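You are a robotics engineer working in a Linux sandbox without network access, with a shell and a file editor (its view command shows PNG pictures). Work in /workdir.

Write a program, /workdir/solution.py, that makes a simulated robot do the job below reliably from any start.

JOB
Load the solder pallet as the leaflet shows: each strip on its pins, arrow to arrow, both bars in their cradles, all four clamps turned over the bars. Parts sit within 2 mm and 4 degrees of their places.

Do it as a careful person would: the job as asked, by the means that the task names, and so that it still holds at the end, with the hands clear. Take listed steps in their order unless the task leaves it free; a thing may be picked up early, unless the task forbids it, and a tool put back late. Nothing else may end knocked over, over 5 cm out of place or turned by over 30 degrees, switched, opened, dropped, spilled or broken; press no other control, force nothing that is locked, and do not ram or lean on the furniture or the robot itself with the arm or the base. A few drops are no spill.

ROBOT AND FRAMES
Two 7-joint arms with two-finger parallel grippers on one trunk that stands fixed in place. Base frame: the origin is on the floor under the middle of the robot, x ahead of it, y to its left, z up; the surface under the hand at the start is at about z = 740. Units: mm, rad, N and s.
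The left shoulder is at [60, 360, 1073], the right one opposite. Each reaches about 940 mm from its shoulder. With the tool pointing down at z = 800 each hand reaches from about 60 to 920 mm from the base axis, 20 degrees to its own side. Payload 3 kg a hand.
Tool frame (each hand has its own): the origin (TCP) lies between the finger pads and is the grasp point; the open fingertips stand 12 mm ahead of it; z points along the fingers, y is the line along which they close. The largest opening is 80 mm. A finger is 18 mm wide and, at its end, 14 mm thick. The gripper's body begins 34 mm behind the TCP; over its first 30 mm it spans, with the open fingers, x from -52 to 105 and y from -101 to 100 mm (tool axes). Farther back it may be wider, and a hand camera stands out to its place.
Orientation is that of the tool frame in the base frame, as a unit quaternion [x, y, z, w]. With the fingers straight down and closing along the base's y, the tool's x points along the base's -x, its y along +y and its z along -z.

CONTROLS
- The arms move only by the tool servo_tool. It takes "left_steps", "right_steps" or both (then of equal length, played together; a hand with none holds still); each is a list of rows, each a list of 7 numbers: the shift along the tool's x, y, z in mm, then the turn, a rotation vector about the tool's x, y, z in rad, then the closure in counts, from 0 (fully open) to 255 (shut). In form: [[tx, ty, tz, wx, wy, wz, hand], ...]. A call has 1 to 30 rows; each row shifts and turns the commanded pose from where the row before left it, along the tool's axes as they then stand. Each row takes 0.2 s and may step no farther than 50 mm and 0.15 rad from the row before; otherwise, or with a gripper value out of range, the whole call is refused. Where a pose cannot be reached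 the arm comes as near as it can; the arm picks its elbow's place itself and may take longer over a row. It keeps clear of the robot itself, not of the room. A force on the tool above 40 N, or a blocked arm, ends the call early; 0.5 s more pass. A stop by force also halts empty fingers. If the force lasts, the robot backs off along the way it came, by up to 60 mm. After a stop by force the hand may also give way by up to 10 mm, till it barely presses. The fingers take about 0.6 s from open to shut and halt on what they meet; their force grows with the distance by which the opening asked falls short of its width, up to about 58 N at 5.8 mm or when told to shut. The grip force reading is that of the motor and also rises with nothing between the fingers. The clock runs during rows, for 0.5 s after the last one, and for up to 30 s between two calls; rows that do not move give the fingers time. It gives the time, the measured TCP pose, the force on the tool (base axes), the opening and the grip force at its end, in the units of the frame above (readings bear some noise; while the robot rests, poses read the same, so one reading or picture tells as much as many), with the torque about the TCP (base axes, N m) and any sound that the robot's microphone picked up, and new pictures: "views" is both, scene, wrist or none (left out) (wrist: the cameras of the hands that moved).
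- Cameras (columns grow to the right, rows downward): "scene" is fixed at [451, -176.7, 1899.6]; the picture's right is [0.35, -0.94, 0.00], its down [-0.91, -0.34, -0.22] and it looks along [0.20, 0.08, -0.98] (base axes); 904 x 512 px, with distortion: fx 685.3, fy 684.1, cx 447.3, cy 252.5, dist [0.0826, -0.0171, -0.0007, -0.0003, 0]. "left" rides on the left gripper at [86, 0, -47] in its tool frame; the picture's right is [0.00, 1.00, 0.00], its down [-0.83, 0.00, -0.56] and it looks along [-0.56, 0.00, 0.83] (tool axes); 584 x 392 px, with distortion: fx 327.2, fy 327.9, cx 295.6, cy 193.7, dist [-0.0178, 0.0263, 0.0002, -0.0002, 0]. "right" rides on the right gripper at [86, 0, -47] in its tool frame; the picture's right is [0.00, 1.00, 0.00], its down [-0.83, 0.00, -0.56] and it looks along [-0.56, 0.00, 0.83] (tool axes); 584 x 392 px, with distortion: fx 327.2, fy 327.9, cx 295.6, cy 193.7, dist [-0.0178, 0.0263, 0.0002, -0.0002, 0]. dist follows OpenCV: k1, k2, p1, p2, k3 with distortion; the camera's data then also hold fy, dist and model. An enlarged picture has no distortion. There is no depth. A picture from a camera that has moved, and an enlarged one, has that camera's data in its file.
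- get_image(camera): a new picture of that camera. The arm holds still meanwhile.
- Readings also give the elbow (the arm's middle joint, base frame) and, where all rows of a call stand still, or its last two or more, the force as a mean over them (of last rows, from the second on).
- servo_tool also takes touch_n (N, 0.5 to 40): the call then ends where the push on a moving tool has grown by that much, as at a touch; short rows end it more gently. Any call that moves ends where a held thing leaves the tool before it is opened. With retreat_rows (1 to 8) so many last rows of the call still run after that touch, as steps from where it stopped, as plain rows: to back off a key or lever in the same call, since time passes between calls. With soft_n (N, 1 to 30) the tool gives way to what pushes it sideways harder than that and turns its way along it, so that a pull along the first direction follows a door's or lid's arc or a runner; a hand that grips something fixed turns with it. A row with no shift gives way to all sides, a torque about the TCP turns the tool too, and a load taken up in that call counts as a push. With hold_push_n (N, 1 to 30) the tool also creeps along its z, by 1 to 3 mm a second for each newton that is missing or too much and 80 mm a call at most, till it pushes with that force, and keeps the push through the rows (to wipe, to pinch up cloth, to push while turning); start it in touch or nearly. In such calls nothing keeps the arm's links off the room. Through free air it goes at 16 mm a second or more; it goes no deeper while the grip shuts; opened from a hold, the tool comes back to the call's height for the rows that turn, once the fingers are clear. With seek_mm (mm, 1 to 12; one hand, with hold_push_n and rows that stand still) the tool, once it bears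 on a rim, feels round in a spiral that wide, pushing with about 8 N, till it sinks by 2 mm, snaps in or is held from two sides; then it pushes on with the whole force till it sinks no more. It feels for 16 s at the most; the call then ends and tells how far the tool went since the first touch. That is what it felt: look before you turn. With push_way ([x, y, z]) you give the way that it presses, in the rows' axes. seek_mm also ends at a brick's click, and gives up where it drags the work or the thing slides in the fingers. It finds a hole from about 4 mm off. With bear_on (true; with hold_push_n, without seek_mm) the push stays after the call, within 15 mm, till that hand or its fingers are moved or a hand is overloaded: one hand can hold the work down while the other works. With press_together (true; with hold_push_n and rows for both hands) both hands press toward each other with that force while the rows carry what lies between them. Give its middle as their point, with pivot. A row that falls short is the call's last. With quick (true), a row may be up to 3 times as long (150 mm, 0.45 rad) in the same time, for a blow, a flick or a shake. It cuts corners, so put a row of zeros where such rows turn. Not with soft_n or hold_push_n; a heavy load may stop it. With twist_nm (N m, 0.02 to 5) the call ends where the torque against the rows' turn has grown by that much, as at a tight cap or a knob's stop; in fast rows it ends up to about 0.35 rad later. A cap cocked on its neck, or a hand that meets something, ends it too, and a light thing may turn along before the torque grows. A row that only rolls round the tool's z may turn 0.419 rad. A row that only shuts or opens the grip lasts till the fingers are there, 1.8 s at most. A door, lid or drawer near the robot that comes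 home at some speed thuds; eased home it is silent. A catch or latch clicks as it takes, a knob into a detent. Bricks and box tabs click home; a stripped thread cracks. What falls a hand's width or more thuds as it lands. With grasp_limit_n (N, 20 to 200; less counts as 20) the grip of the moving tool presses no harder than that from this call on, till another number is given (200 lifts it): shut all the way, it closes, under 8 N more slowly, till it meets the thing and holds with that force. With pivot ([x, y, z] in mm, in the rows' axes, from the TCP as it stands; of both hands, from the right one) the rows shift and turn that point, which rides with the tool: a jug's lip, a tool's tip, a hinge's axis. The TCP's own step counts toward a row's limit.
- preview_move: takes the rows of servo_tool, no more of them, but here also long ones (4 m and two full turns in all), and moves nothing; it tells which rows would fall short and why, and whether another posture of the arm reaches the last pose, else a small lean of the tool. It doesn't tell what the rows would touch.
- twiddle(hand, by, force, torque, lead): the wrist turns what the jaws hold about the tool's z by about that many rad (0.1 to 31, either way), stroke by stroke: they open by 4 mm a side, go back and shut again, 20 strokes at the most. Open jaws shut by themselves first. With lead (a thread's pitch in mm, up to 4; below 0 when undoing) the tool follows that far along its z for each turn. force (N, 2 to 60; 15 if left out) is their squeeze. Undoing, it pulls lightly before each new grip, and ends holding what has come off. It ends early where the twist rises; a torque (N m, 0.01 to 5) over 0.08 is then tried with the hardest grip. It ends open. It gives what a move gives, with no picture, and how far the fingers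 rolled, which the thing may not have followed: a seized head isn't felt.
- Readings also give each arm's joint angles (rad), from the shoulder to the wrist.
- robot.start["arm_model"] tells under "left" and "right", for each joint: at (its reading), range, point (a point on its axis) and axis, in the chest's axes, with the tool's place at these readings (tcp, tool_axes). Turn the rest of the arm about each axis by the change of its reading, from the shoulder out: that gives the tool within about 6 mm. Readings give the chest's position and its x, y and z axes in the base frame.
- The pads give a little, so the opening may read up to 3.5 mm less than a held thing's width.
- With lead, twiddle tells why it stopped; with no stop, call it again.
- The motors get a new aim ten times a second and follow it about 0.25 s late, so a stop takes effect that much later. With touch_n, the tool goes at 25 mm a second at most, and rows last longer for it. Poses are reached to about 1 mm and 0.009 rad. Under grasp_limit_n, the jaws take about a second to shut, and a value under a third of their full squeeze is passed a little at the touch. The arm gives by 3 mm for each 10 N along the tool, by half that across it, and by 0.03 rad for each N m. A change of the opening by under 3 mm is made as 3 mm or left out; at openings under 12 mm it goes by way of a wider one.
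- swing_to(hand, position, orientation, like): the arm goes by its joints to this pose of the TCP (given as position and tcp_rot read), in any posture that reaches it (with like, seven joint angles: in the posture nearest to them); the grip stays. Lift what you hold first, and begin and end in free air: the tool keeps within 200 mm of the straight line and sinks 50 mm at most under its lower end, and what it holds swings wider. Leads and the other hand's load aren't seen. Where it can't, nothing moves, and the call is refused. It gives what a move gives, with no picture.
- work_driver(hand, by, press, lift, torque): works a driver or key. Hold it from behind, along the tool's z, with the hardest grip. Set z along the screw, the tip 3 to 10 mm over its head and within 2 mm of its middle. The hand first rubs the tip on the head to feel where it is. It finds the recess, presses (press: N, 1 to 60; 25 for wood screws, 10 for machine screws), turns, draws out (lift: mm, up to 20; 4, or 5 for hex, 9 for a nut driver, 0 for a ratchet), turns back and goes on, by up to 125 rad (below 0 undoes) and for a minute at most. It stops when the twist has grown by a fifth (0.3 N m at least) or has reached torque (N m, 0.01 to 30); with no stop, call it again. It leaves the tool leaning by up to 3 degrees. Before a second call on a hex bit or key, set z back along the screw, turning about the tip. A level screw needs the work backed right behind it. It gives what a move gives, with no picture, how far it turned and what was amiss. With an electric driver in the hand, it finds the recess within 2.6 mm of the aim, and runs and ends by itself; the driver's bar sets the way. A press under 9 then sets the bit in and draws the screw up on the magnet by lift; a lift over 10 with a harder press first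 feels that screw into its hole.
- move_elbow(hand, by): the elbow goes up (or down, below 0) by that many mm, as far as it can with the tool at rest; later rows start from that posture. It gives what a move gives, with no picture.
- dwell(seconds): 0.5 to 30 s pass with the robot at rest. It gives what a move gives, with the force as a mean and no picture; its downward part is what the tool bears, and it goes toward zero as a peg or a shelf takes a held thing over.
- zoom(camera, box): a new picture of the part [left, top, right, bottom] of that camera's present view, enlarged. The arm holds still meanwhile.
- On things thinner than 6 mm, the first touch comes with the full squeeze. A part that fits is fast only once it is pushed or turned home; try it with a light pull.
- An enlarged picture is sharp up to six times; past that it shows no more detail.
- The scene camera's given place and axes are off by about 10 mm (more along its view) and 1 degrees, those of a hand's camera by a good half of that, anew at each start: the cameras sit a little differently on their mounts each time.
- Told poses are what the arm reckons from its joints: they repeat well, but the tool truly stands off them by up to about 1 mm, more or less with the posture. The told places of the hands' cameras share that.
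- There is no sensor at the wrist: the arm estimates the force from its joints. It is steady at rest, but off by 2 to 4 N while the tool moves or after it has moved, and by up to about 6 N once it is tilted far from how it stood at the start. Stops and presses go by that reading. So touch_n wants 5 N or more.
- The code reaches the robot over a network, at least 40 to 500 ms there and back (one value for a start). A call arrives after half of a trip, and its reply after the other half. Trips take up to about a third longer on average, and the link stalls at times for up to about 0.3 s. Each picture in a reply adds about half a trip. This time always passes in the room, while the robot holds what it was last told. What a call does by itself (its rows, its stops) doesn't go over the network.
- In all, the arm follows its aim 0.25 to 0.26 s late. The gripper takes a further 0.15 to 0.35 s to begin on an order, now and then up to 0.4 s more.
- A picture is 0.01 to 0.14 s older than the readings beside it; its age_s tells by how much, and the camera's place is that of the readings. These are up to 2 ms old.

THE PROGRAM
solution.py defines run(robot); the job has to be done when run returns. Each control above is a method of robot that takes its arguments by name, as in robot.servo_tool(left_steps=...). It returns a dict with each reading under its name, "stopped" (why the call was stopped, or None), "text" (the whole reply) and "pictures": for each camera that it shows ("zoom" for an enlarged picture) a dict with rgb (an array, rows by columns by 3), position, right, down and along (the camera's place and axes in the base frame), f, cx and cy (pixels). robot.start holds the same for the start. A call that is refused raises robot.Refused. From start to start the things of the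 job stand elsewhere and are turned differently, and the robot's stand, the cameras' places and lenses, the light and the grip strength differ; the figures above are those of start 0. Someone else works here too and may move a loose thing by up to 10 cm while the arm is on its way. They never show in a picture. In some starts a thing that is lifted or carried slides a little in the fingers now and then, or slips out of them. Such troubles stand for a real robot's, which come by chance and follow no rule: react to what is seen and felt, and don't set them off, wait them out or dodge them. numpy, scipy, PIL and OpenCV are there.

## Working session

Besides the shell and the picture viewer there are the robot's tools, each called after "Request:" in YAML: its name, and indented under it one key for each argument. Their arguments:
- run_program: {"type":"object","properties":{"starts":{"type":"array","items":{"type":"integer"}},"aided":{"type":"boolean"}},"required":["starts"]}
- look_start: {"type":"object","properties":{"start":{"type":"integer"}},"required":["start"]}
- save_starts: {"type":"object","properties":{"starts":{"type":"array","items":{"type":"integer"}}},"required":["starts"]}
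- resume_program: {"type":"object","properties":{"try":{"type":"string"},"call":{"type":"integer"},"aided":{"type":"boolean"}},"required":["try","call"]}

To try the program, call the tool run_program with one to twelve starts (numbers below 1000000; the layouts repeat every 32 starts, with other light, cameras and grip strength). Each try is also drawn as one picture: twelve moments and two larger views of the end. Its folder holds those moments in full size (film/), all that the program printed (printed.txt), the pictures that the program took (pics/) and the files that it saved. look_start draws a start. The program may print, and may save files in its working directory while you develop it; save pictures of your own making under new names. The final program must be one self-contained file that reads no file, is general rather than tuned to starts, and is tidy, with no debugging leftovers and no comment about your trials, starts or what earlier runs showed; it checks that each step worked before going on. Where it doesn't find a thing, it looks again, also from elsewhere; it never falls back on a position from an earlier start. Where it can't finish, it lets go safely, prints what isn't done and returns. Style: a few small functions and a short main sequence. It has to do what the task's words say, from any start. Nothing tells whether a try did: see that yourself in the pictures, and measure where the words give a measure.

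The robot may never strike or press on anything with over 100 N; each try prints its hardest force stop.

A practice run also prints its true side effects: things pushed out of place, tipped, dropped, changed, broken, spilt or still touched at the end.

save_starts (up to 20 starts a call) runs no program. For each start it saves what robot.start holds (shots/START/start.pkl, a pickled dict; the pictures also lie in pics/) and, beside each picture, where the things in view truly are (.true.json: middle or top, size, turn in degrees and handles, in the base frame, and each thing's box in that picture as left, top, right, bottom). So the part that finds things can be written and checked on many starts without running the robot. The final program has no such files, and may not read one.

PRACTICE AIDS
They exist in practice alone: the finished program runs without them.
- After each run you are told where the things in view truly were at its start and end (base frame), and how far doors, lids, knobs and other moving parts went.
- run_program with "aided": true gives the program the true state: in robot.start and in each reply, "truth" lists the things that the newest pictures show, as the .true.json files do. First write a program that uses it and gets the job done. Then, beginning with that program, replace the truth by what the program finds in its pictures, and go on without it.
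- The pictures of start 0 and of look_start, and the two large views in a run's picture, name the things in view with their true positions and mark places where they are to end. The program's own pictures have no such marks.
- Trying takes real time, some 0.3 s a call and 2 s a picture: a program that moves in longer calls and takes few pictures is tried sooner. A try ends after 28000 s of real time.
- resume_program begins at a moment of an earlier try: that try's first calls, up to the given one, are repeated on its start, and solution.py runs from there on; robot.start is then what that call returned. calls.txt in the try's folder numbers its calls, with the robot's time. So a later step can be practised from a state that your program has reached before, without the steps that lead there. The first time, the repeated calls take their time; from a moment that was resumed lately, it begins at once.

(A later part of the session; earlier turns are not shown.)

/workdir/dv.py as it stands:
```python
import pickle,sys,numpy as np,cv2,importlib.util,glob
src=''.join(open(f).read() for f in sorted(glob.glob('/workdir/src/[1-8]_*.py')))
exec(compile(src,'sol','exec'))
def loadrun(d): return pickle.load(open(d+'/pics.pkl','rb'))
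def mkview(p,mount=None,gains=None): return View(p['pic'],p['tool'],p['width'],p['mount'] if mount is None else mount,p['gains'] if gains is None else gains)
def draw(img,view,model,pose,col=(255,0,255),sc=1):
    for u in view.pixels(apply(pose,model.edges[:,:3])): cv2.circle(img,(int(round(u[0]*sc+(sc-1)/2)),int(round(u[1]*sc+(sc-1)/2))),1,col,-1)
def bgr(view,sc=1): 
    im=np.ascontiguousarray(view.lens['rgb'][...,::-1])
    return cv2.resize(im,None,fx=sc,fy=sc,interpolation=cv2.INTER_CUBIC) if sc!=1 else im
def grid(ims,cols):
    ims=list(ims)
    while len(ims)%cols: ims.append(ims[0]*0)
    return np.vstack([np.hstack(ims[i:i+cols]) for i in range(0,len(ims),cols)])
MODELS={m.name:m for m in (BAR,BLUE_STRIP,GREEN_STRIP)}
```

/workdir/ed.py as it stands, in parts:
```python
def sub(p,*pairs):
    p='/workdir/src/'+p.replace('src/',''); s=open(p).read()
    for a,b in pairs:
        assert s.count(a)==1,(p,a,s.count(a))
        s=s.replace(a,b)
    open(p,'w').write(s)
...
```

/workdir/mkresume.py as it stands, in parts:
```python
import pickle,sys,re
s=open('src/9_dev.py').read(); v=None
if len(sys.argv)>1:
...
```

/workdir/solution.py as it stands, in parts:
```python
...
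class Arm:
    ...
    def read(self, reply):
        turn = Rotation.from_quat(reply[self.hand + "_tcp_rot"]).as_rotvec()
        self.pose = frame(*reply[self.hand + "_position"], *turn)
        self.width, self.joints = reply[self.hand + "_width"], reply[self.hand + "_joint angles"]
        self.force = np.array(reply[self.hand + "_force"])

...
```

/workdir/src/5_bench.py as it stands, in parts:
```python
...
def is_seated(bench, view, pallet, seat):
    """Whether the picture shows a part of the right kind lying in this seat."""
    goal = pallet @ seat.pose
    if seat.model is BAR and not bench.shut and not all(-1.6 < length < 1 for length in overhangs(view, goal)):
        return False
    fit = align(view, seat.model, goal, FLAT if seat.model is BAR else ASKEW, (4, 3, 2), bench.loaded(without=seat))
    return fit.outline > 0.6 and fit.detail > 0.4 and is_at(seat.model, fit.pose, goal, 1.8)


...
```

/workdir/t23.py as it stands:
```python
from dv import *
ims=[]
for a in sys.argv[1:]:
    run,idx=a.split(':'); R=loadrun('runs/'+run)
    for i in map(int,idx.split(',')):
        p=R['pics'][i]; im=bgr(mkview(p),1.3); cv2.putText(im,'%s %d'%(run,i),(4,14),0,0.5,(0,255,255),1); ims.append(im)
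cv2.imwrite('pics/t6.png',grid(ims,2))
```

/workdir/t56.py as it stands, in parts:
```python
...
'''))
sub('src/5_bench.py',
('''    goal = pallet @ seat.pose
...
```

```bash
cd /workdir && for r in 536 527; do grep CAPT runs/051_start$r/log.txt | sort -k4 -g | cut -c6-150; echo; done; tail -42 runs/051_start536/log.txt | sed 's/ j \[[^]]*\]//' | cut -c1-170 | head -30
```

```text
nopick
right skew -2.5 at -2.5 slide 2.2 gap 1.8 [2.0, 1.0, 6.0] top (784.00) over [] False moved 0.3
right skew -2.4 at -1.8 slide 0.2 gap 2.6 [1.0, 2.0, 4.0] top (778.00) over [] True moved 0.3
right skew -1.8 at -1.8 slide 1.5 gap 3.5 [3.0, 3.0, 7.0] top (778.00) over [-0.25] True moved 0.2
right skew -1.6 at -1.2 slide 1.2 gap 1.4 [2.0, -0.0, 4.0] top (778.00) over [-0.5] True moved 0.1
left skew -1.2 at -0.5 slide 1.2 gap -0.3 [-2.0, 3.0, 1.0] top (778.00) over [-1.0] True moved 0.1
right skew -1.2 at -1.0 slide 2.0 gap 1.6 [2.0, 1.0, 3.0] top (778.00) over [-0.5] True moved 0.1
left skew -1.0 at -0.8 slide 1.2 gap 2.8 [3.0, -1.0, 5.0] top (778.00) over [-0.5] True moved 0.2
right skew -0.8 at -0.7 slide 1.7 gap 1.6 [2.0, 2.0, 3.0] top (778.00) over [-0.75] True moved 0.4
left skew -0.7 at -1.3 slide -0.5 gap 0.6 [-2.0, 1.0, -1.0] top (778.00) over [-0.75] True moved 0.1
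right skew -0.7 at -0.1 slide 1.2 gap 0.6 [-0.0, 0.0, 0.0] top (778.00) over [] True moved 0.2
right skew -0.4 at -0.7 slide 1.2 gap 2.2 [1.0, 4.0, 5.0] top (778.00) over [-0.75] True moved 0.3
right skew -0.3 at -0.0 slide 0.2 gap 0.7 [1.0, -2.0, 3.0] top (778.00) over [-0.5] True moved 0.3
right skew -0.0 at 0.1 slide 1.5 gap -0.8 [1.0, -0.0, 1.0] top (778.00) over [] True moved 0.0
right skew 0.4 at 0.2 slide 1.7 gap -0.1 [0.0, -1.0, 1.0] top (778.00) over [0.0] True moved 0.1
right skew 0.5 at 0.1 slide -1.3 gap 1.5 [1.0, -0.0, 4.0] top (778.00) over [-0.75] True moved 0.3
right skew 0.6 at 0.2 slide 1.7 gap -0.2 [1.0, 1.0, 1.0] top (778.00) over [-0.5] True moved 0.3
right skew 1.2 at 0.7 slide 1.7 gap -0.1 [-3.0, 1.0, -1.0] top (778.00) over [0.0] True moved 0.2
right skew 1.5 at 0.9 slide 1.2 gap 2.7 [-0.0, 2.0, 7.0] top (778.00) over [-0.25] True moved 0.1
right skew 1.6 at 0.6 slide 0.7 gap 1.4 [-4.0, -1.0, 2.0] top (778.00) over [] True moved 0.4
left skew 1.9 at 0.5 slide 0.2 gap 1.6 [-0.0, -1.0, 2.0] top (778.00) over [0.0] True moved 0.2

right skew -2.6 at -3.0 slide 0.2 gap 4.5 [2.0, 3.0, 9.0] top (784.00) over [-3.25] False moved 0.2
right skew -2.4 at -1.3 slide 1.0 gap 1.7 [3.0, 1.0, 2.0] top (778.00) over [-0.5] True moved 0.1
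right skew -2.1 at -1.3 slide 1.7 gap 1.1 [2.0, -0.0, 2.0] top (778.00) over [-0.5] True moved 0.2
right skew -2.0 at -1.8 slide 1.5 gap 1.9 [2.0, 3.0, 7.0] top (778.00) over [-0.5] True moved 0.0
right skew -1.9 at -1.8 slide 1.2 gap 1.9 [2.0, 2.0, 6.0] top (778.00) over [-0.75] True moved 0.2
right skew -1.8 at -1.3 slide 2.0 gap 0.8 [2.0, 1.0, 3.0] top (778.00) over [-0.25] True moved 0.2
left skew -1.7 at -1.2 slide 1.2 gap 1.4 [3.0, 1.0, 4.0] top (778.00) over [-0.25] True moved 0.2
right skew -1.6 at -1.0 slide 0.8 gap 1.7 [1.0, 1.0, 3.0] top (778.00) over [-0.75] True moved 0.2
left skew -1.5 at -1.1 slide 1.0 gap 2.1 [2.0, 1.0, 4.0] top (778.00) over [-1.0] True moved 0.4
right skew -1.1 at -1.0 slide 1.2 gap 1.4 [2.0, -0.0, 2.0] top (778.00) over [-0.75] True moved 0.1
left skew -0.9 at -0.7 slide 1.0 gap 0.3 [-0.0, -1.0, -0.0] top (778.00) over [-0.75] True moved 0.3
left skew -0.1 at 0.1 slide 1.5 gap -0.2 [-1.0, -0.0, -1.0] top (778.00) over [-0.5] True moved 0.2
right skew -0.1 at -0.5 slide 2.0 gap 1.0 [1.0, -1.0, 2.0] top (778.00) over [0.0] True moved 0.2
left skew 0.2 at -0.2 slide 1.2 gap -0.2 [-2.0, 1.0, 2.0] top (778.00) over [-0.25] True moved 0.2
left skew 0.4 at -0.5 slide 1.0 gap -0.0 [-0.0, -0.0, -0.0] top (778.00) over [-1.0] True moved 0.1
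left skew 0.6 at -0.3 slide 0.2 gap 0.8 [-3.0, 0.0, 1.0] top (778.00) over [-0.25] True moved 0.2
left skew 0.7 at 0.7 slide 1.0 gap -0.2 [1.0, -1.0, 0.0] top (778.00) over [-0.25] True moved 0.4
right skew 1.0 at 1.3 slide 1.5 gap -0.6 [-1.0, 0.0, 2.0] top (778.00) over [-0.75] True moved 0.1
right skew 1.4 at 0.8 slide 1.0 gap 3.0 [-1.0, -0.0, 4.0] top (778.00) over [-0.25] True moved 0.1
right skew 1.4 at 1.5 slide 2.0 gap 0.3 [-2.0, 0.0, 0.0] top (778.00) over [-0.5] True moved 0.1
right skew 1.6 at 1.3 slide 2.0 gap 1.6 [-2.0, 1.0, 3.0] top (778.00) over [-0.25] True moved 0.1
right skew 1.7 at 0.4 slide 1.7 gap -0.0 [-2.0, -1.0, 3.0] top (778.00) over [-0.25] True moved 0.0
right skew 1.8 at 2.7 slide 2.5 gap 0.4 [1.0, -1.0, -1.0] top (784.00) over [0.75] True moved 0.3
left skew 1.9 at 0.6 slide 1.7 gap 1.6 [-3.0, 0.0, 3.0] top (778.00) over [-0.25] True moved 0.2
left skew 2.4 at 2.5 slide -0.0 gap 2.9 [2.0, 2.0, 6.0] top (784.00) over [2.25] False moved 0.1
right skew 2.5 at 1.3 slide 1.5 gap 2.0 [-1.0, -1.0, 7.0] top (778.00) over [-0.5] True moved 0.3

  .544 l [653.3 -73.9 799.7 h-90.8 t4.7] w 13.60 F [0.1, -1.3, -1.9] t 1183.80 
<pick True 5.0s
.545 l [652.8 -73.6 816.3 h-90.2 t5.0] w 13.60 F [-1.2, -0.9, -1.6] t 1185.70 
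pic 126
<find_held [652.5 -118.8 798.3 h89.8 t0.2] 0.0s
slide bar [1.25, -0.13, 0.11, 0.0, 0.0, -0.0]
  fit pallet [713.2 -119.2 739.8 h-0.5 t0.0] 0.91 0.99 157 17928
  fit pallet [713.2 -119.2 739.8 h-0.5 t0.0] 0.91 0.99 157 17926
<track_pallet [713.2 -119.2 739.8 h-0.5 t0.0] 0.1s
.547 l [653.9 -74.1 794.1 h-90.9 t4.6] w 13.60 F [0.2, -1.8, 0.0] t 1187.80 
err [0.26, 0.12, 0.62, -0.1, -0.25, 0.38]
.548 l [653.5 -75.1 790.4 h-90.2 t5.3] w 13.60 F [0.7, -0.4, -1.5] t 1188.90 
err [-0.63, -0.28, -0.76, 0.1, 0.4, -0.26]
.549 l [653.8 -74.2 784.8 h-90.3 t4.6] w 13.60 F [-1.6, -2.7, -0.7] t 1189.90 
err [0.17, 0.02, 0.42, 0.26, -0.25, -0.25]
.550 l [654.5 -74.2 778.5 h-90.9 t4.7] w 13.60 F [-0.7, 0.6, 4.4] t 1192.60 
.551 l [654.3 -74.1 778.3 h-90.9 t4.7] w 18.60 F [0.4, -1.6, 0.6] t 1194.20 
.552 l [654.2 -74.8 826.4 h-90.9 t4.7] w 18.60 F [-0.7, -2.4, -1.3] t 1196.10 
pic 127
  fit pallet [713.4 -119.3 739.8 h-0.5 t0.0] 0.85 1.00 238 26670
  fit pallet [713.4 -119.3 739.8 h-0.5 t0.0] 0.86 1.00 238 26706
<track_pallet [713.4 -119.3 739.8 h-0.5 t0.0] 0.1s
  fit bar [652.8 -119.2 758.8 h89.4 t0.0] 1.00 0.75 33 13223
<is_seated True 0.0s
CAPT left skew -1.0 at -0.8 slide 1.2 gap 2.8 [3.0, -1.0, 5.0] top (778.00) over [-0.5] True moved 0.2
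>pick  Carry(right bar[773.4 -119.8 758.8 h89.5 t0.0] [-36.0 0.0 18.0 h0.0 t0.0] w14 c0.0 None)
  .554 l [383.1 431.1 1050.1 h-0.6 t0.2] w 18.60 F [-0.5, -1.9, -0.7] t 1201.70 
  .555 l [380.3 429.7 1050.3 h-0.1 t0.3] w 18.60 F [0.4, -1.9, 0.4] t 1202.60 
  .556 r [772.8 -155.4 867.5 h89.4 t0.3] w 21.70 F [-0.9, 0.2, 0.0] t 1207.80 
    pic 128
```

```bash
cd /workdir && tail -13 runs/051_start536/log.txt >/dev/null; grep -n -A12 "pic 128" runs/051_start536/log.txt | sed 's/ j \[[^]]*\]//' | cut -c1-170; grep -c "<pick False" runs/051_start5*/log.txt; python t23.py 051_start536:128,125
```

```text
1392:    pic 128
1393-  <spot_again True 6.5s
1394-<pick False 6.5s
1395-CAPT nopick
1396->set_aside  right
1397-<set_aside None 0.0s
1398-.558 r [379.8 -430.2 1049.6 h0.1 t0.3] w 80.00 F [-2.5, 1.7, 1.8] t 1220.60 
1399-.559 r [379.9 -430.1 1050.2 h0.1 t0.3] w 80.00 F [-2.2, 1.4, 1.0] t 1221.40 
1400->set_aside  left
1401-<set_aside None 0.0s
1402-.560 l [379.7 430.6 1050.2 h0.1 t0.5] w 80.00 F [1.2, -1.9, -0.5] t 1225.00 
1403-.561 l [380.2 429.8 1050.3 h0.1 t0.2] w 80.00 F [0.4, -1.7, 0.2] t 1225.80 
1404-END bar[772.7 -118.4 754.5 h89.7 t1.6]
runs/051_start527/log.txt:2
runs/051_start536/log.txt:2
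```

View /workdir/pics/t6.png

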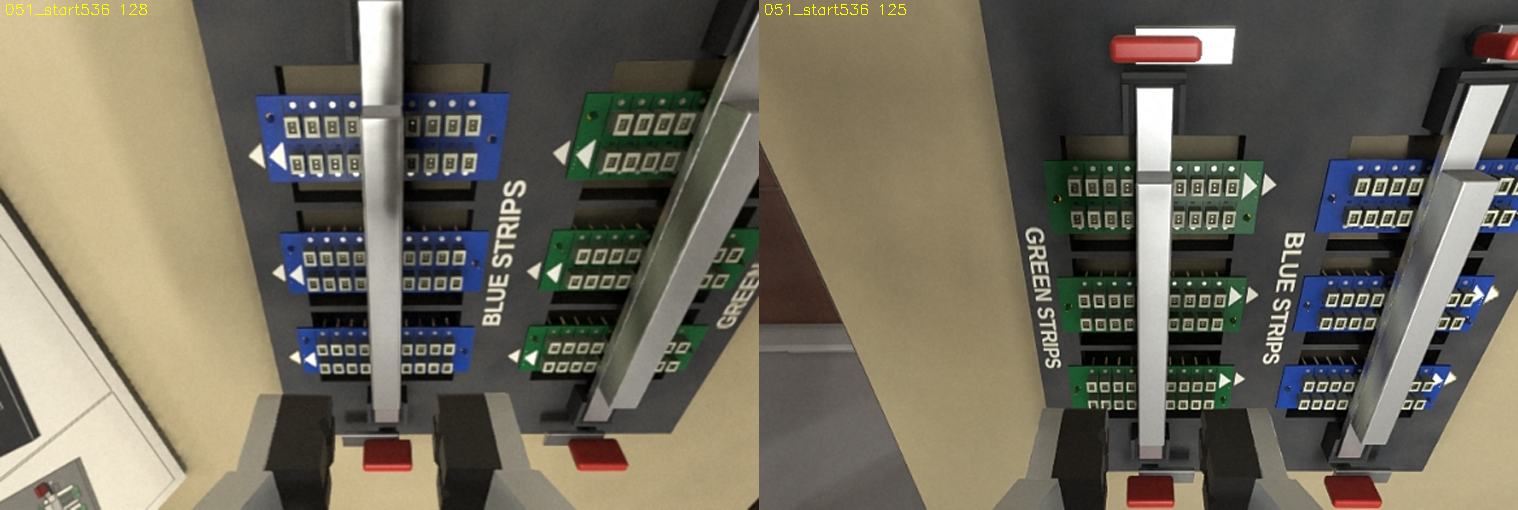

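```bash
cd /workdir && for r in 536 527; do awk '/>pick/{buf=""} {buf=buf"\n"$0} /<pick False/{print buf; getline; print; print "-----"}' runs/051_start$r/log.txt | sed 's/ j \[[^]]*\]//' | grep -v -E "fit |is_seated|track_p" | cut -c1-170 | head -60; done
```

```text
  >pick  Carry(right green strip[760.6 -431.3 739.8 h50.3 t0.0] [0.0 0.0 22.6 h0.0 t0.0] w22 c0.0 None)
    .153 r [760.2 -431.5 818.7 h50.6 t0.3] w 30.70 F [-1.6, 0.1, -0.8] t 337.60 
      pic 44
    <spot_again True 0.4s
    .155 r [758.1 -433.3 783.4 h50.1 t0.5] w 30.70 F [-0.3, 1.1, 0.7] t 340.50 
    err [-0.48, 0.53, 1.04, 0.46, 0.09, 0.26]
    .156 r [758.6 -434.4 763.3 h50.6 t0.4] w 30.70 F [-0.9, 0.1, 0.3] t 343.00 
    .157 r [758.6 -434.5 763.3 h50.6 t0.4] w 0.00 F [-1.0, 0.2, 0.1] t 344.20 
    .158 r [758.6 -434.5 763.3 h50.6 t0.4] w 30.10 F [-1.0, 0.4, 0.3] t 345.50 
    .159 r [758.5 -434.5 788.2 h50.6 t0.4] w 30.10 F [-0.7, 0.8, -0.4] t 346.90 
    >survey 
      >check_seats 
        >search_pallet 
          .160 r [627.5 -153.1 1060.2 h20.4 t10.3] w 79.70 F [0.2, 0.2, 0.7] t 350.40 
          pic 45
        <search_pallet  0.3s
        .162 r [766.5 -123.3 869.2 h18.5 t10.1] w 79.70 F [-1.2, 2.4, -0.9] t 353.70 
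        pic 46
        .164 r [670.1 -114.2 857.7 h21.8 t20.2] w 79.70 F [0.6, 1.3, 0.2] t 356.40 
        pic 47
      <check_seats None 0.8s
      >sweep  ((0 -350 400) (0 -120 400) (0 120 400) (0 350 400))
        .166 r [614.5 -453.7 1079.8 h-9.4 t10.1] w 79.70 F [-0.8, 0.9, -0.3] t 360.40 
        pic 48
        .168 r [614.3 -259.8 1080.1 h10.6 t10.1] w 79.70 F [-0.7, -1.5, 0.0] t 371.30 
        pic 49
        .170 r [381.4 -431.3 1052.3 h0.0 t0.4] w 79.70 F [-1.5, 0.7, -0.5] t 383.00 
        .171 r [379.9 -430.1 1050.4 h0.0 t0.1] w 79.70 F [-1.1, 0.5, -0.1] t 384.00 
        .172 l [623.7 49.7 1077.8 h-28.7 t9.9] w 80.00 F [-1.0, -2.7, -1.3] t 387.90 
        pic 50
        .174 l [612.4 250.4 1078.9 h-11.4 t9.7] w 80.00 F [0.8, -2.1, -0.1] t 397.10 
        pic 51
        noted bar[724.0 285.8 739.8 h125.3 t0.0] bar[601.5 -419.5 739.8 h31.4 t0.0] green strip[818.5 -485.4 739.8 h54.3 t0.0] missing
      <sweep (green strip[813.0 -488.3 740.0 h54.0 t0.0] bar[601.5 -419.5 739.8 h31.4 t0.0] bar[725.0 -718.3 740.0 h0.0 t0.0] bar[1043.0 -324.3 740.0 h4.0 t0.0] bar[1025.
    <survey None 25.9s
  <pick False 26.4s
  <plan Carry(right green strip[818.5 -485.4 739.8 h54.3 t0.0] [0.0 0.0 22.6 h0.0 t0.0] w22 c0.0 None) 0.0s
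-----

>pick  Carry(right bar[773.4 -119.8 758.8 h89.5 t0.0] [-36.0 0.0 18.0 h0.0 t0.0] w14 c0.0 None)
  .554 l [383.1 431.1 1050.1 h-0.6 t0.2] w 18.60 F [-0.5, -1.9, -0.7] t 1201.70 
  .555 l [380.3 429.7 1050.3 h-0.1 t0.3] w 18.60 F [0.4, -1.9, 0.4] t 1202.60 
  .556 r [772.8 -155.4 867.5 h89.4 t0.3] w 21.70 F [-0.9, 0.2, 0.0] t 1207.80 
    pic 128
  <spot_again True 6.5s
<pick False 6.5s
CAPT nopick
-----

  >pick  Carry(right green strip[826.9 -279.0 739.9 h-36.9 t0.0] [0.0 0.0 22.6 h0.0 t0.0] w22 c0.0 None)
    .137 l [379.9 429.4 1050.7 h0.1 t0.3] w 26.40 F [0.7, 0.2, 0.6] t 302.50 
    .138 l [380.4 430.3 1049.9 h0.0 t0.1] w 26.40 F [1.3, -0.1, 3.5] t 304.20 
    .139 r [826.3 -282.3 814.4 h-37.5 t0.3] w 30.50 F [-0.3, -0.2, -1.1] t 308.90 
      pic 38
    <spot_again False 2.4s
    >survey 
      >check_seats 
        >search_pallet 
          .141 r [631.0 -110.1 1056.8 h23.2 t10.1] w 79.90 F [0.7, 0.3, -0.6] t 315.30 
          pic 39
        <search_pallet  0.3s
        .143 r [752.7 -80.8 873.3 h22.0 t5.3] w 79.90 F [-0.1, 0.0, -0.2] t 318.20 
        pic 40
        .145 r [671.2 -65.7 854.7 h25.3 t20.1] w 79.90 F [0.9, 0.8, -0.6] t 320.60 
        pic 41
      <check_seats None 0.7s
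      >sweep  ((0 -350 400) (0 -120 400) (0 120 400) (0 350 400))
        .147 r [614.2 -411.3 1077.3 h-5.4 t10.0] w 79.90 F [0.3, 1.2, -1.8] t 324.50 
        pic 42
        .149 r [617.0 -216.7 1077.3 h14.2 t10.4] w 79.90 F [-0.5, 0.5, -1.5] t 333.00 
        pic 43
        .151 r [379.1 -430.2 1049.3 h-0.3 t0.5] w 79.90 F [0.0, 1.5, -0.7] t 345.10 
        .152 r [380.3 -429.8 1049.9 h-0.1 t0.1] w 79.90 F [0.3, 1.0, -1.4] t 346.20 
        .153 l [619.8 94.6 1079.1 h-25.3 t9.7] w 79.90 F [-0.1, 1.2, 1.2] t 349.90 
        pic 44
        .155 l [608.5 292.7 1079.3 h-7.0 t10.1] w 79.90 F [-1.3, 0.1, 2.0] t 358.60 
        pic 45
        noted bar[609.6 397.8 739.9 h91.5 t0.0] bar[620.3 -389.6 739.9 h52.9 t0.0] green strip[665.0 220.3 739.9 h-88.3 t0.0] green strip[884.1 -268.4 739.9 h143.0 t0.0] 
      <sweep (green strip[884.1 -268.4 739.9 h143.0 t0.0] bar[620.3 -389.6 739.9 h52.9 t0.0] bar[747.4 -667.1 740.0 h0.0 t0.0] bar[947.4 -65.1 740.0 h92.0 t0.0] bar[1025.
    <survey None 26.5s
  <pick False 28.9s
  <plan Carry(left green strip[665.0 220.3 739.9 h-88.3 t0.0] [0.0 0.0 22.6 h0.0 t0.0] w22 c0.0 None) 0.0s
-----

  >pick  Carry(right green strip[884.1 -268.4 739.9 h143.0 t0.0] [0.0 0.0 25.0 h0.0 t20.0] w22 c4.0 None)
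    .173 l [380.9 430.1 1051.0 h-0.3 t0.1] w 26.40 F [-0.7, -0.9, 0.0] t 396.30 
    .174 l [380.1 430.1 1049.7 h-0.3 t0.2] w 26.40 F [-0.4, -1.4, 0.9] t 397.50 
    .175 r [883.6 -267.2 819.9 h143.0 t19.7] w 30.00 F [0.7, 0.3, -1.4] t 404.10 
    .176 r [883.7 -267.2 820.3 h143.0 t19.7] w 30.00 F [0.7, 0.2, -1.3] t 404.80 
      pic 50
    <spot_again True 0.4s
  <pick False 0.5s
  <plan Carry(right green strip[887.5 -273.0 739.9 h-36.8 t0.0] [0.0 0.0 25.0 h180.0 t20.0] w22 c4.0 None) 0.0s
-----
```

```bash
cd /workdir && python - <<'EOF'
from ed import *
sub('src/5_bench.py',("-1.6 < length < 1 for length in","-1.6 < excess < 0.7 for excess in"))
s=open('src/9_dev.py').read().replace('RIDE=26','RIDE=0'); open('src/9_dev.py','w').write(s)
EOF
./build.sh final && cp solution.py final_v52.py && awk 'length>120' solution.py; python -m pyflakes solution.py 2>&1 | head; grep -n "SLID\|lengthwise\|support(" solution.py
```

```text
1473 solution.py
python3.13: No module named pyflakes
364:def support(view, model, pose):
372:def lengthwise(view, model, pose, reach):
374:    return max((pose @ frame(x) for x in np.arange(-reach, reach, 0.5)), key=lambda p: support(view, model, p))
497:        starts = [lengthwise(view, model, fit.pose @ frame(x), 10) for x in range(-60, 61, 20)]
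```

Request:
run_program:
  starts: [537,538,539,540,541,542,543,568]

```text
start 537: the program ran to its end; ended at 536 s after 260 calls; force stops 0; side effects: none; picture: runs/052_start537/film.png
truly, at the start (base frame, mm): green socket strip middle [622.0, 48.0, 748.0], turned 90.0 degrees; green socket strip middle [616.0, -393.0, 748.0], turned -62.0 degrees; green socket strip middle [571.0, 170.0, 748.0], turned 36.0 degrees; blue socket strip middle [759.0, -433.0, 748.0], turned 142.0 degrees; blue socket strip middle [745.0, 253.0, 748.0], turned 92.0 degrees; blue socket strip middle [601.0, -628.0, 748.0], turned 65.0 degrees; hold-down bar middle [831.0, 156.0, 749.0], turned 179.0 degrees; hold-down bar middle [837.0, -591.0, 749.0], turned 31.0 degrees; front right turn clamp middle [658.0, -289.0, 774.0], turned to 0.0 degrees (shut 0.0, open 90.0); black solder pallet middle [715.0, -170.0, 752.0], turned -90.0 degrees; back right turn clamp middle [778.0, -289.0, 774.0], turned to 0.0 degrees (shut 0.0, open 90.0); front left turn clamp middle [658.0, -51.0, 774.0], turned to 0.0 degrees (shut 0.0, open 90.0); back left turn clamp middle [778.0, -51.0, 774.0], turned to 0.0 degrees (shut 0.0, open 90.0); leaflet middle [1028.0, -100.0, 873.0], turned -91.0 degrees
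truly, at the end (base frame, mm): green socket strip middle [655.0, -113.0, 751.0], turned -89.0 degrees; green socket strip middle [656.0, -172.0, 751.0], turned -89.0 degrees; green socket strip middle [657.0, -230.0, 751.0], turned -89.0 degrees; blue socket strip middle [776.0, -112.0, 751.0], turned -90.0 degrees; blue socket strip middle [777.0, -228.0, 751.0], turned -89.0 degrees; blue socket strip middle [776.0, -170.0, 751.0], turned -89.0 degrees; hold-down bar middle [656.0, -172.0, 769.0], turned 91.0 degrees; hold-down bar middle [777.0, -170.0, 769.0], turned 91.0 degrees; front right turn clamp middle [657.0, -288.0, 774.0], turned to 90.0 degrees (shut 0.0, open 90.0)
truly, parts that move: front right turn clamp turns from 0 (shut) to 90 (open) degrees: 0 at the start, 0 to 90 on the way, 90 at the end; back right turn clamp turns from 0 (shut) to 90 (open) degrees: 0 at the start, 0 to 90 on the way, 90 at the end; front left turn clamp turns from 0 (shut) to 90 (open) degrees: 0 at the start, 0 to 90 on the way, 90 at the end; back left turn clamp turns from 0 (shut) to 90 (open) degrees: 0 at the start, 0 to 90 on the way, 90 at the end
The pallet is loaded and clamped.

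start 538: the program ran to its end; ended at 632 s after 256 calls; force stops 0; side effects: none; picture: runs/052_start538/film.png
truly, at the start (base frame, mm): green socket strip middle [614.0, 141.0, 748.0], turned 33.0 degrees; green socket strip middle [782.0, -295.0, 748.0], turned 152.0 degrees; green socket strip middle [634.0, 319.0, 748.0], turned 163.0 degrees; blue socket strip middle [511.0, -126.0, 748.0], turned -177.0 degrees; blue socket strip middle [800.0, 161.0, 748.0], turned 11.0 degrees; blue socket strip middle [680.0, -348.0, 748.0], turned -139.0 degrees; hold-down bar middle [721.0, 329.0, 749.0], turned 92.0 degrees; hold-down bar middle [635.0, -525.0, 749.0], turned -45.0 degrees; front right turn clamp middle [658.0, -189.0, 774.0], turned to 0.0 degrees (shut 0.0, open 90.0); front left turn clamp middle [658.0, 49.0, 774.0], turned to 0.0 degrees (shut 0.0, open 90.0); black solder pallet middle [715.0, -70.0, 752.0], turned -90.0 degrees; back right turn clamp middle [778.0, -189.0, 774.0], turned to 0.0 degrees (shut 0.0, open 90.0); back left turn clamp middle [778.0, 49.0, 774.0], turned to 0.0 degrees (shut 0.0, open 90.0)
truly, at the end (base frame, mm): green socket strip middle [655.0, -11.0, 751.0], turned -90.0 degrees; green socket strip middle [655.0, -69.0, 751.0], turned -90.0 degrees; green socket strip middle [654.0, -127.0, 751.0], turned -90.0 degrees; blue socket strip middle [775.0, -70.0, 751.0], turned -91.0 degrees; blue socket strip middle [775.0, -12.0, 751.0], turned -90.0 degrees; blue socket strip middle [774.0, -128.0, 751.0], turned -90.0 degrees; hold-down bar middle [655.0, -69.0, 769.0], turned 90.0 degrees; hold-down bar middle [774.0, -70.0, 769.0], turned -90.0 degrees
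truly, parts that move: front right turn clamp turns from 0 (shut) to 90 (open) degrees: 0 at the start, 0 to 90 on the way, 90 at the end; front left turn clamp turns from 0 (shut) to 90 (open) degrees: 0 at the start, 0 to 90 on the way, 90 at the end; back right turn clamp turns from 0 (shut) to 90 (open) degrees: 0 at the start, 0 to 90 on the way, 90 at the end; back left turn clamp turns from 0 (shut) to 90 (open) degrees: 0 at the start, 0 to 90 on the way, 90 at the end
The pallet is loaded and clamped.

start 539: the program ran to its end; ended at 578 s after 275 calls; force stops 0; side effects: none; picture: runs/052_start539/film.png
truly, at the start (base frame, mm): green socket strip middle [595.0, 25.0, 748.0], turned 118.0 degrees; green socket strip middle [910.0, -373.0, 748.0], turned 0.0 degrees; green socket strip middle [795.0, 132.0, 748.0], turned 172.0 degrees; blue socket strip middle [629.0, -382.0, 748.0], turned -170.0 degrees; blue socket strip middle [839.0, 7.0, 748.0], turned 95.0 degrees; blue socket strip middle [539.0, -244.0, 748.0], turned 14.0 degrees; hold-down bar middle [702.0, 302.0, 749.0], turned 63.0 degrees; hold-down bar middle [800.0, -556.0, 749.0], turned 92.0 degrees; front right turn clamp middle [658.0, -289.0, 774.0], turned to 0.0 degrees (shut 0.0, open 90.0); front left turn clamp middle [658.0, -51.0, 774.0], turned to 0.0 degrees (shut 0.0, open 90.0); black solder pallet middle [715.0, -170.0, 752.0], turned -90.0 degrees; back right turn clamp middle [778.0, -289.0, 774.0], turned to 0.0 degrees (shut 0.0, open 90.0); back left turn clamp middle [778.0, -51.0, 774.0], turned to 0.0 degrees (shut 0.0, open 90.0)
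truly, at the end (base frame, mm): green socket strip middle [654.0, -112.0, 751.0], turned -90.0 degrees; green socket strip middle [655.0, -228.0, 751.0], turned -90.0 degrees; green socket strip middle [655.0, -170.0, 751.0], turned -90.0 degrees; blue socket strip middle [775.0, -169.0, 751.0], turned -90.0 degrees; blue socket strip middle [775.0, -227.0, 751.0], turned -90.0 degrees; blue socket strip middle [775.0, -111.0, 751.0], turned -90.0 degrees; hold-down bar middle [655.0, -170.0, 769.0], turned 91.0 degrees; hold-down bar middle [775.0, -169.0, 769.0], turned 90.0 degrees; front right turn clamp middle [656.0, -286.0, 774.0], turned to 90.0 degrees (shut 0.0, open 90.0)
truly, parts that move: front right turn clamp turns from 0 (shut) to 90 (open) degrees: 0 at the start, 0 to 90 on the way, 90 at the end; front left turn clamp turns from 0 (shut) to 90 (open) degrees: 0 at the start, 0 to 90 on the way, 90 at the end; back right turn clamp turns from 0 (shut) to 90 (open) degrees: 0 at the start, 0 to 90 on the way, 90 at the end; back left turn clamp turns from 0 (shut) to 90 (open) degrees: 0 at the start, 0 to 90 on the way, 90 at the end
The pallet is loaded and clamped.

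start 540: the program ran to its end; ended at 534 s after 239 calls; force stops 0; side effects: none; picture: runs/052_start540/film.png
truly, at the start (base frame, mm): green socket strip middle [538.0, -26.0, 748.0], turned 180.0 degrees; green socket strip middle [486.0, -333.0, 748.0], turned 31.0 degrees; green socket strip middle [634.0, 10.0, 748.0], turned 61.0 degrees; blue socket strip middle [592.0, -534.0, 748.0], turned 135.0 degrees; blue socket strip middle [782.0, -68.0, 748.0], turned 57.0 degrees; blue socket strip middle [830.0, -533.0, 748.0], turned 161.0 degrees; hold-down bar middle [646.0, 206.0, 749.0], turned 43.0 degrees; hold-down bar middle [596.0, -680.0, 749.0], turned 158.0 degrees; front right turn clamp middle [608.0, -389.0, 774.0], turned to 0.0 degrees (shut 0.0, open 90.0); front left turn clamp middle [608.0, -151.0, 774.0], turned to 0.0 degrees (shut 0.0, open 90.0); black solder pallet middle [665.0, -270.0, 752.0], turned -90.0 degrees; back right turn clamp middle [728.0, -389.0, 774.0], turned to 0.0 degrees (shut 0.0, open 90.0); back left turn clamp middle [728.0, -151.0, 774.0], turned to 0.0 degrees (shut 0.0, open 90.0)
truly, at the end (base frame, mm): green socket strip middle [604.0, -271.0, 751.0], turned -89.0 degrees; green socket strip middle [603.0, -213.0, 751.0], turned -89.0 degrees; green socket strip middle [605.0, -329.0, 751.0], turned -89.0 degrees; blue socket strip middle [725.0, -327.0, 751.0], turned -89.0 degrees; blue socket strip middle [723.0, -212.0, 751.0], turned -89.0 degrees; blue socket strip middle [723.0, -269.0, 751.0], turned -89.0 degrees; hold-down bar middle [604.0, -271.0, 769.0], turned 91.0 degrees; hold-down bar middle [724.0, -269.0, 769.0], turned 91.0 degrees; front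 right turn clamp middle [605.0, -387.0, 774.0], turned to 90.0 degrees (shut 0.0, open 90.0); sealed lead carton middle [742.0, 666.0, 1000.0], turned -87.0 degrees; back right turn clamp middle [725.0, -386.0, 774.0], turned to 90.0 degrees (shut 0.0, open 90.0); black solder pallet middle [663.0, -270.0, 752.0], turned -89.0 degrees; front left turn clamp middle [602.0, -155.0, 774.0], turned to 90.0 degrees (shut 0.0, open 90.0)
truly, parts that move: front right turn clamp turns from 0 (shut) to 90 (open) degrees: 0 at the start, 0 to 90 on the way, 90 at the end; front left turn clamp turns from 0 (shut) to 90 (open) degrees: 0 at the start, 0 to 90 on the way, 90 at the end; back right turn clamp turns from 0 (shut) to 90 (open) degrees: 0 at the start, 0 to 90 on the way, 90 at the end; back left turn clamp turns from 0 (shut) to 90 (open) degrees: 0 at the start, 0 to 90 on the way, 90 at the end
The pallet is loaded and clamped.

start 541: the program ran to its end; ended at 527 s after 261 calls; force stops 0; side effects: none; picture: runs/052_start541/film.png
truly, at the start (base frame, mm): green socket strip middle [513.0, 61.0, 748.0], turned -130.0 degrees; green socket strip middle [738.0, -481.0, 748.0], turned 107.0 degrees; green socket strip middle [687.0, 103.0, 748.0], turned 62.0 degrees; blue socket strip middle [499.0, -365.0, 748.0], turned 174.0 degrees; blue socket strip middle [821.0, 14.0, 748.0], turned 3.0 degrees; blue socket strip middle [581.0, -426.0, 748.0], turned -6.0 degrees; hold-down bar middle [743.0, 189.0, 749.0], turned 179.0 degrees; hold-down bar middle [583.0, -611.0, 749.0], turned -28.0 degrees; front left turn clamp middle [608.0, -101.0, 774.0], turned to 0.0 degrees (shut 0.0, open 90.0); front right turn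 clamp middle [608.0, -339.0, 774.0], turned to 0.0 degrees (shut 0.0, open 90.0); black solder pallet middle [665.0, -220.0, 752.0], turned -90.0 degrees; back left turn clamp middle [728.0, -101.0, 774.0], turned to 0.0 degrees (shut 0.0, open 90.0); back right turn clamp middle [728.0, -339.0, 774.0], turned to 0.0 degrees (shut 0.0, open 90.0)
truly, at the end (base frame, mm): green socket strip middle [605.0, -162.0, 751.0], turned -90.0 degrees; green socket strip middle [604.0, -220.0, 751.0], turned -90.0 degrees; green socket strip middle [604.0, -278.0, 751.0], turned -90.0 degrees; blue socket strip middle [724.0, -220.0, 751.0], turned -90.0 degrees; blue socket strip middle [724.0, -278.0, 751.0], turned -90.0 degrees; blue socket strip middle [724.0, -162.0, 751.0], turned -90.0 degrees; hold-down bar middle [604.0, -220.0, 769.0], turned -90.0 degrees; hold-down bar middle [724.0, -220.0, 769.0], turned -90.0 degrees; front right turn clamp middle [604.0, -336.0, 774.0], turned to 90.0 degrees (shut 0.0, open 90.0)
truly, parts that move: front left turn clamp turns from 0 (shut) to 90 (open) degrees: 0 at the start, 0 to 90 on the way, 90 at the end; front right turn clamp turns from 0 (shut) to 90 (open) degrees: 0 at the start, 0 to 90 on the way, 90 at the end; back left turn clamp turns from 0 (shut) to 90 (open) degrees: 0 at the start, 0 to 90 on the way, 90 at the end; back right turn clamp turns from 0 (shut) to 90 (open) degrees: 0 at the start, 0 to 90 on the way, 90 at the end
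The pallet is loaded and clamped.

start 542: the program ran to its end; ended at 614 s after 263 calls; force stops 0; side effects: none; picture: runs/052_start542/film.png
truly, at the start (base frame, mm): green socket strip middle [452.0, 35.0, 748.0], turned -36.0 degrees; green socket strip middle [429.0, -319.0, 748.0], turned -101.0 degrees; green socket strip middle [626.0, 25.0, 748.0], turned -80.0 degrees; blue socket strip middle [442.0, -410.0, 748.0], turned -101.0 degrees; blue socket strip middle [738.0, 24.0, 748.0], turned -133.0 degrees; blue socket strip middle [695.0, -466.0, 748.0], turned -175.0 degrees; hold-down bar middle [543.0, 211.0, 749.0], turned 22.0 degrees; hold-down bar middle [511.0, -596.0, 749.0], turned 10.0 degrees; front right turn clamp middle [558.0, -339.0, 774.0], turned to 0.0 degrees (shut 0.0, open 90.0); back right turn clamp middle [678.0, -339.0, 774.0], turned to 0.0 degrees (shut 0.0, open 90.0); black solder pallet middle [615.0, -220.0, 752.0], turned -90.0 degrees; front left turn clamp middle [558.0, -101.0, 774.0], turned to 0.0 degrees (shut 0.0, open 90.0); back left turn clamp middle [678.0, -101.0, 774.0], turned to 0.0 degrees (shut 0.0, open 90.0); leaflet middle [930.0, -157.0, 873.0], turned -89.0 degrees
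truly, at the end (base frame, mm): green socket strip middle [555.0, -278.0, 751.0], turned -90.0 degrees; green socket strip middle [556.0, -220.0, 751.0], turned -90.0 degrees; green socket strip middle [556.0, -162.0, 751.0], turned -90.0 degrees; blue socket strip middle [676.0, -220.0, 751.0], turned -90.0 degrees; blue socket strip middle [676.0, -278.0, 751.0], turned -90.0 degrees; blue socket strip middle [676.0, -162.0, 751.0], turned -90.0 degrees; hold-down bar middle [556.0, -220.0, 769.0], turned 90.0 degrees; hold-down bar middle [675.0, -220.0, 769.0], turned 90.0 degrees; front right turn clamp middle [555.0, -336.0, 774.0], turned to 90.0 degrees (shut 0.0, open 90.0); back right turn clamp middle [675.0, -336.0, 774.0], turned to 90.0 degrees (shut 0.0, open 90.0); sealed lead carton middle [692.0, 716.0, 1000.0], turned -87.0 degrees; black solder pallet middle [615.0, -220.0, 752.0], turned -90.0 degrees
truly, parts that move: front right turn clamp turns from 0 (shut) to 90 (open) degrees: 0 at the start, 0 to 90 on the way, 90 at the end; back right turn clamp turns from 0 (shut) to 90 (open) degrees: 0 at the start, 0 to 90 on the way, 90 at the end; front left turn clamp turns from 0 (shut) to 90 (open) degrees: 0 at the start, 0 to 90 on the way, 90 at the end; back left turn clamp turns from 0 (shut) to 90 (open) degrees: 0 at the start, 0 to 90 on the way, 90 at the end
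The pallet is loaded and clamped.

start 543: the program ran to its end; ended at 621 s after 259 calls; force stops 0; side effects: none; picture: runs/052_start543/film.png
truly, at the start (base frame, mm): green socket strip middle [573.0, 281.0, 748.0], turned 61.0 degrees; green socket strip middle [692.0, -359.0, 748.0], turned -104.0 degrees; green socket strip middle [716.0, 117.0, 748.0], turned 65.0 degrees; blue socket strip middle [563.0, -362.0, 748.0], turned -55.0 degrees; blue socket strip middle [585.0, 18.0, 748.0], turned -110.0 degrees; blue socket strip middle [631.0, -467.0, 748.0], turned 123.0 degrees; hold-down bar middle [500.0, 12.0, 749.0], turned 83.0 degrees; hold-down bar middle [650.0, -568.0, 749.0], turned 21.0 degrees; front left turn clamp middle [608.0, -51.0, 774.0], turned to 0.0 degrees (shut 0.0, open 90.0); front right turn clamp middle [608.0, -289.0, 774.0], turned to 0.0 degrees (shut 0.0, open 90.0); black solder pallet middle [665.0, -170.0, 752.0], turned -90.0 degrees; back left turn clamp middle [728.0, -51.0, 774.0], turned to 0.0 degrees (shut 0.0, open 90.0); back right turn clamp middle [728.0, -289.0, 774.0], turned to 0.0 degrees (shut 0.0, open 90.0); leaflet middle [951.0, -108.0, 873.0], turned -84.0 degrees
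truly, at the end (base frame, mm): green socket strip middle [604.0, -228.0, 751.0], turned -90.0 degrees; green socket strip middle [604.0, -170.0, 751.0], turned -90.0 degrees; green socket strip middle [605.0, -112.0, 751.0], turned -90.0 degrees; blue socket strip middle [725.0, -170.0, 751.0], turned -90.0 degrees; blue socket strip middle [725.0, -113.0, 751.0], turned -90.0 degrees; blue socket strip middle [724.0, -228.0, 751.0], turned -90.0 degrees; hold-down bar middle [724.0, -170.0, 769.0], turned 90.0 degrees; hold-down bar middle [604.0, -170.0, 769.0], turned 90.0 degrees; front right turn clamp middle [604.0, -287.0, 774.0], turned to 90.0 degrees (shut 0.0, open 90.0)
truly, parts that move: front left turn clamp turns from 0 (shut) to 90 (open) degrees: 0 at the start, 0 to 90 on the way, 90 at the end; front right turn clamp turns from 0 (shut) to 90 (open) degrees: 0 at the start, 0 to 90 on the way, 90 at the end; back left turn clamp turns from 0 (shut) to 90 (open) degrees: 0 at the start, 0 to 90 on the way, 90 at the end; back right turn clamp turns from 0 (shut) to 90 (open) degrees: 0 at the start, 0 to 90 on the way, 90 at the end
The pallet is loaded and clamped.

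start 568: the program ran to its end; ended at 580 s after 261 calls; force stops 0; side effects: none; picture: runs/052_start568/film.png
truly, at the start (base frame, mm): green socket strip middle [657.0, 125.0, 748.0], turned 4.0 degrees; green socket strip middle [759.0, -433.0, 748.0], turned -40.0 degrees; green socket strip middle [574.0, 59.0, 748.0], turned 92.0 degrees; blue socket strip middle [684.0, -308.0, 748.0], turned 77.0 degrees; blue socket strip middle [789.0, 95.0, 748.0], turned -64.0 degrees; blue socket strip middle [868.0, -469.0, 748.0], turned -7.0 degrees; hold-down bar middle [725.0, 286.0, 749.0], turned 126.0 degrees; hold-down bar middle [602.0, -419.0, 749.0], turned 31.0 degrees; front right turn clamp middle [658.0, -239.0, 774.0], turned to 0.0 degrees (shut 0.0, open 90.0); back right turn clamp middle [778.0, -239.0, 774.0], turned to 0.0 degrees (shut 0.0, open 90.0); black solder pallet middle [715.0, -120.0, 752.0], turned -90.0 degrees; front left turn clamp middle [658.0, -1.0, 774.0], turned to 0.0 degrees (shut 0.0, open 90.0); back left turn clamp middle [778.0, -1.0, 774.0], turned to 0.0 degrees (shut 0.0, open 90.0)
truly, at the end (base frame, mm): green socket strip middle [656.0, -120.0, 751.0], turned -90.0 degrees; green socket strip middle [656.0, -178.0, 751.0], turned -90.0 degrees; green socket strip middle [656.0, -62.0, 751.0], turned -90.0 degrees; blue socket strip middle [776.0, -62.0, 751.0], turned -90.0 degrees; blue socket strip middle [777.0, -120.0, 751.0], turned -90.0 degrees; blue socket strip middle [776.0, -178.0, 751.0], turned -90.0 degrees; hold-down bar middle [656.0, -120.0, 769.0], turned 90.0 degrees; hold-down bar middle [776.0, -120.0, 769.0], turned 90.0 degrees; front right turn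 clamp middle [656.0, -237.0, 774.0], turned to 90.0 degrees (shut 0.0, open 90.0)
truly, parts that move: front right turn clamp turns from 0 (shut) to 90 (open) degrees: 0 at the start, 0 to 90 on the way, 90 at the end; back right turn clamp turns from 0 (shut) to 90 (open) degrees: 0 at the start, 0 to 90 on the way, 90 at the end; front left turn clamp turns from 0 (shut) to 90 (open) degrees: 0 at the start, 0 to 90 on the way, 89.9 at the end; back left turn clamp turns from 0 (shut) to 90 (open) degrees: 0 at the start, 0 to 90 on the way, 90 at the end
The pallet is loaded and clamped.
```

```bash
cd /workdir && cat story.py | head -50; python story.py runs/052_* | cut -c1-220
```

```text
import sys,glob,json,numpy as np
for run in sys.argv[1:]:
    out=[]
    for f in sorted(glob.glob(run+'/pics/*.json')):
        if 'true' in f or '000_' in f: continue
        j=json.load(open(f)); p=np.array(j['position']); a=np.array(j['along']); t=p+a*(p[2]-745)/-a[2]
        n=f.split('/')[-1]; out.append((n[:3]+n[4],t[0],t[1],p[2]-740))
    if len(sys.argv)==2: print(' '.join('%s(%.0f,%.0f,%.0f)'%o for o in out[17:]))
    else:
        hi=[o[0] for a,o in zip(out,out[1:]) if abs(o[3]-400)<6 and abs(a[3]-400)>=6]
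        print(run[5:],len(out),'pics; surveys at',hi)
052_start537 70 pics; surveys at ['052r']
052_start538 68 pics; surveys at ['057r']
052_start539 73 pics; surveys at ['052r']
052_start540 68 pics; surveys at ['054r']
052_start541 70 pics; surveys at ['051r']
052_start542 75 pics; surveys at ['055r', '087r']
052_start543 69 pics; surveys at ['056r']
052_start568 70 pics; surveys at ['053r']
```

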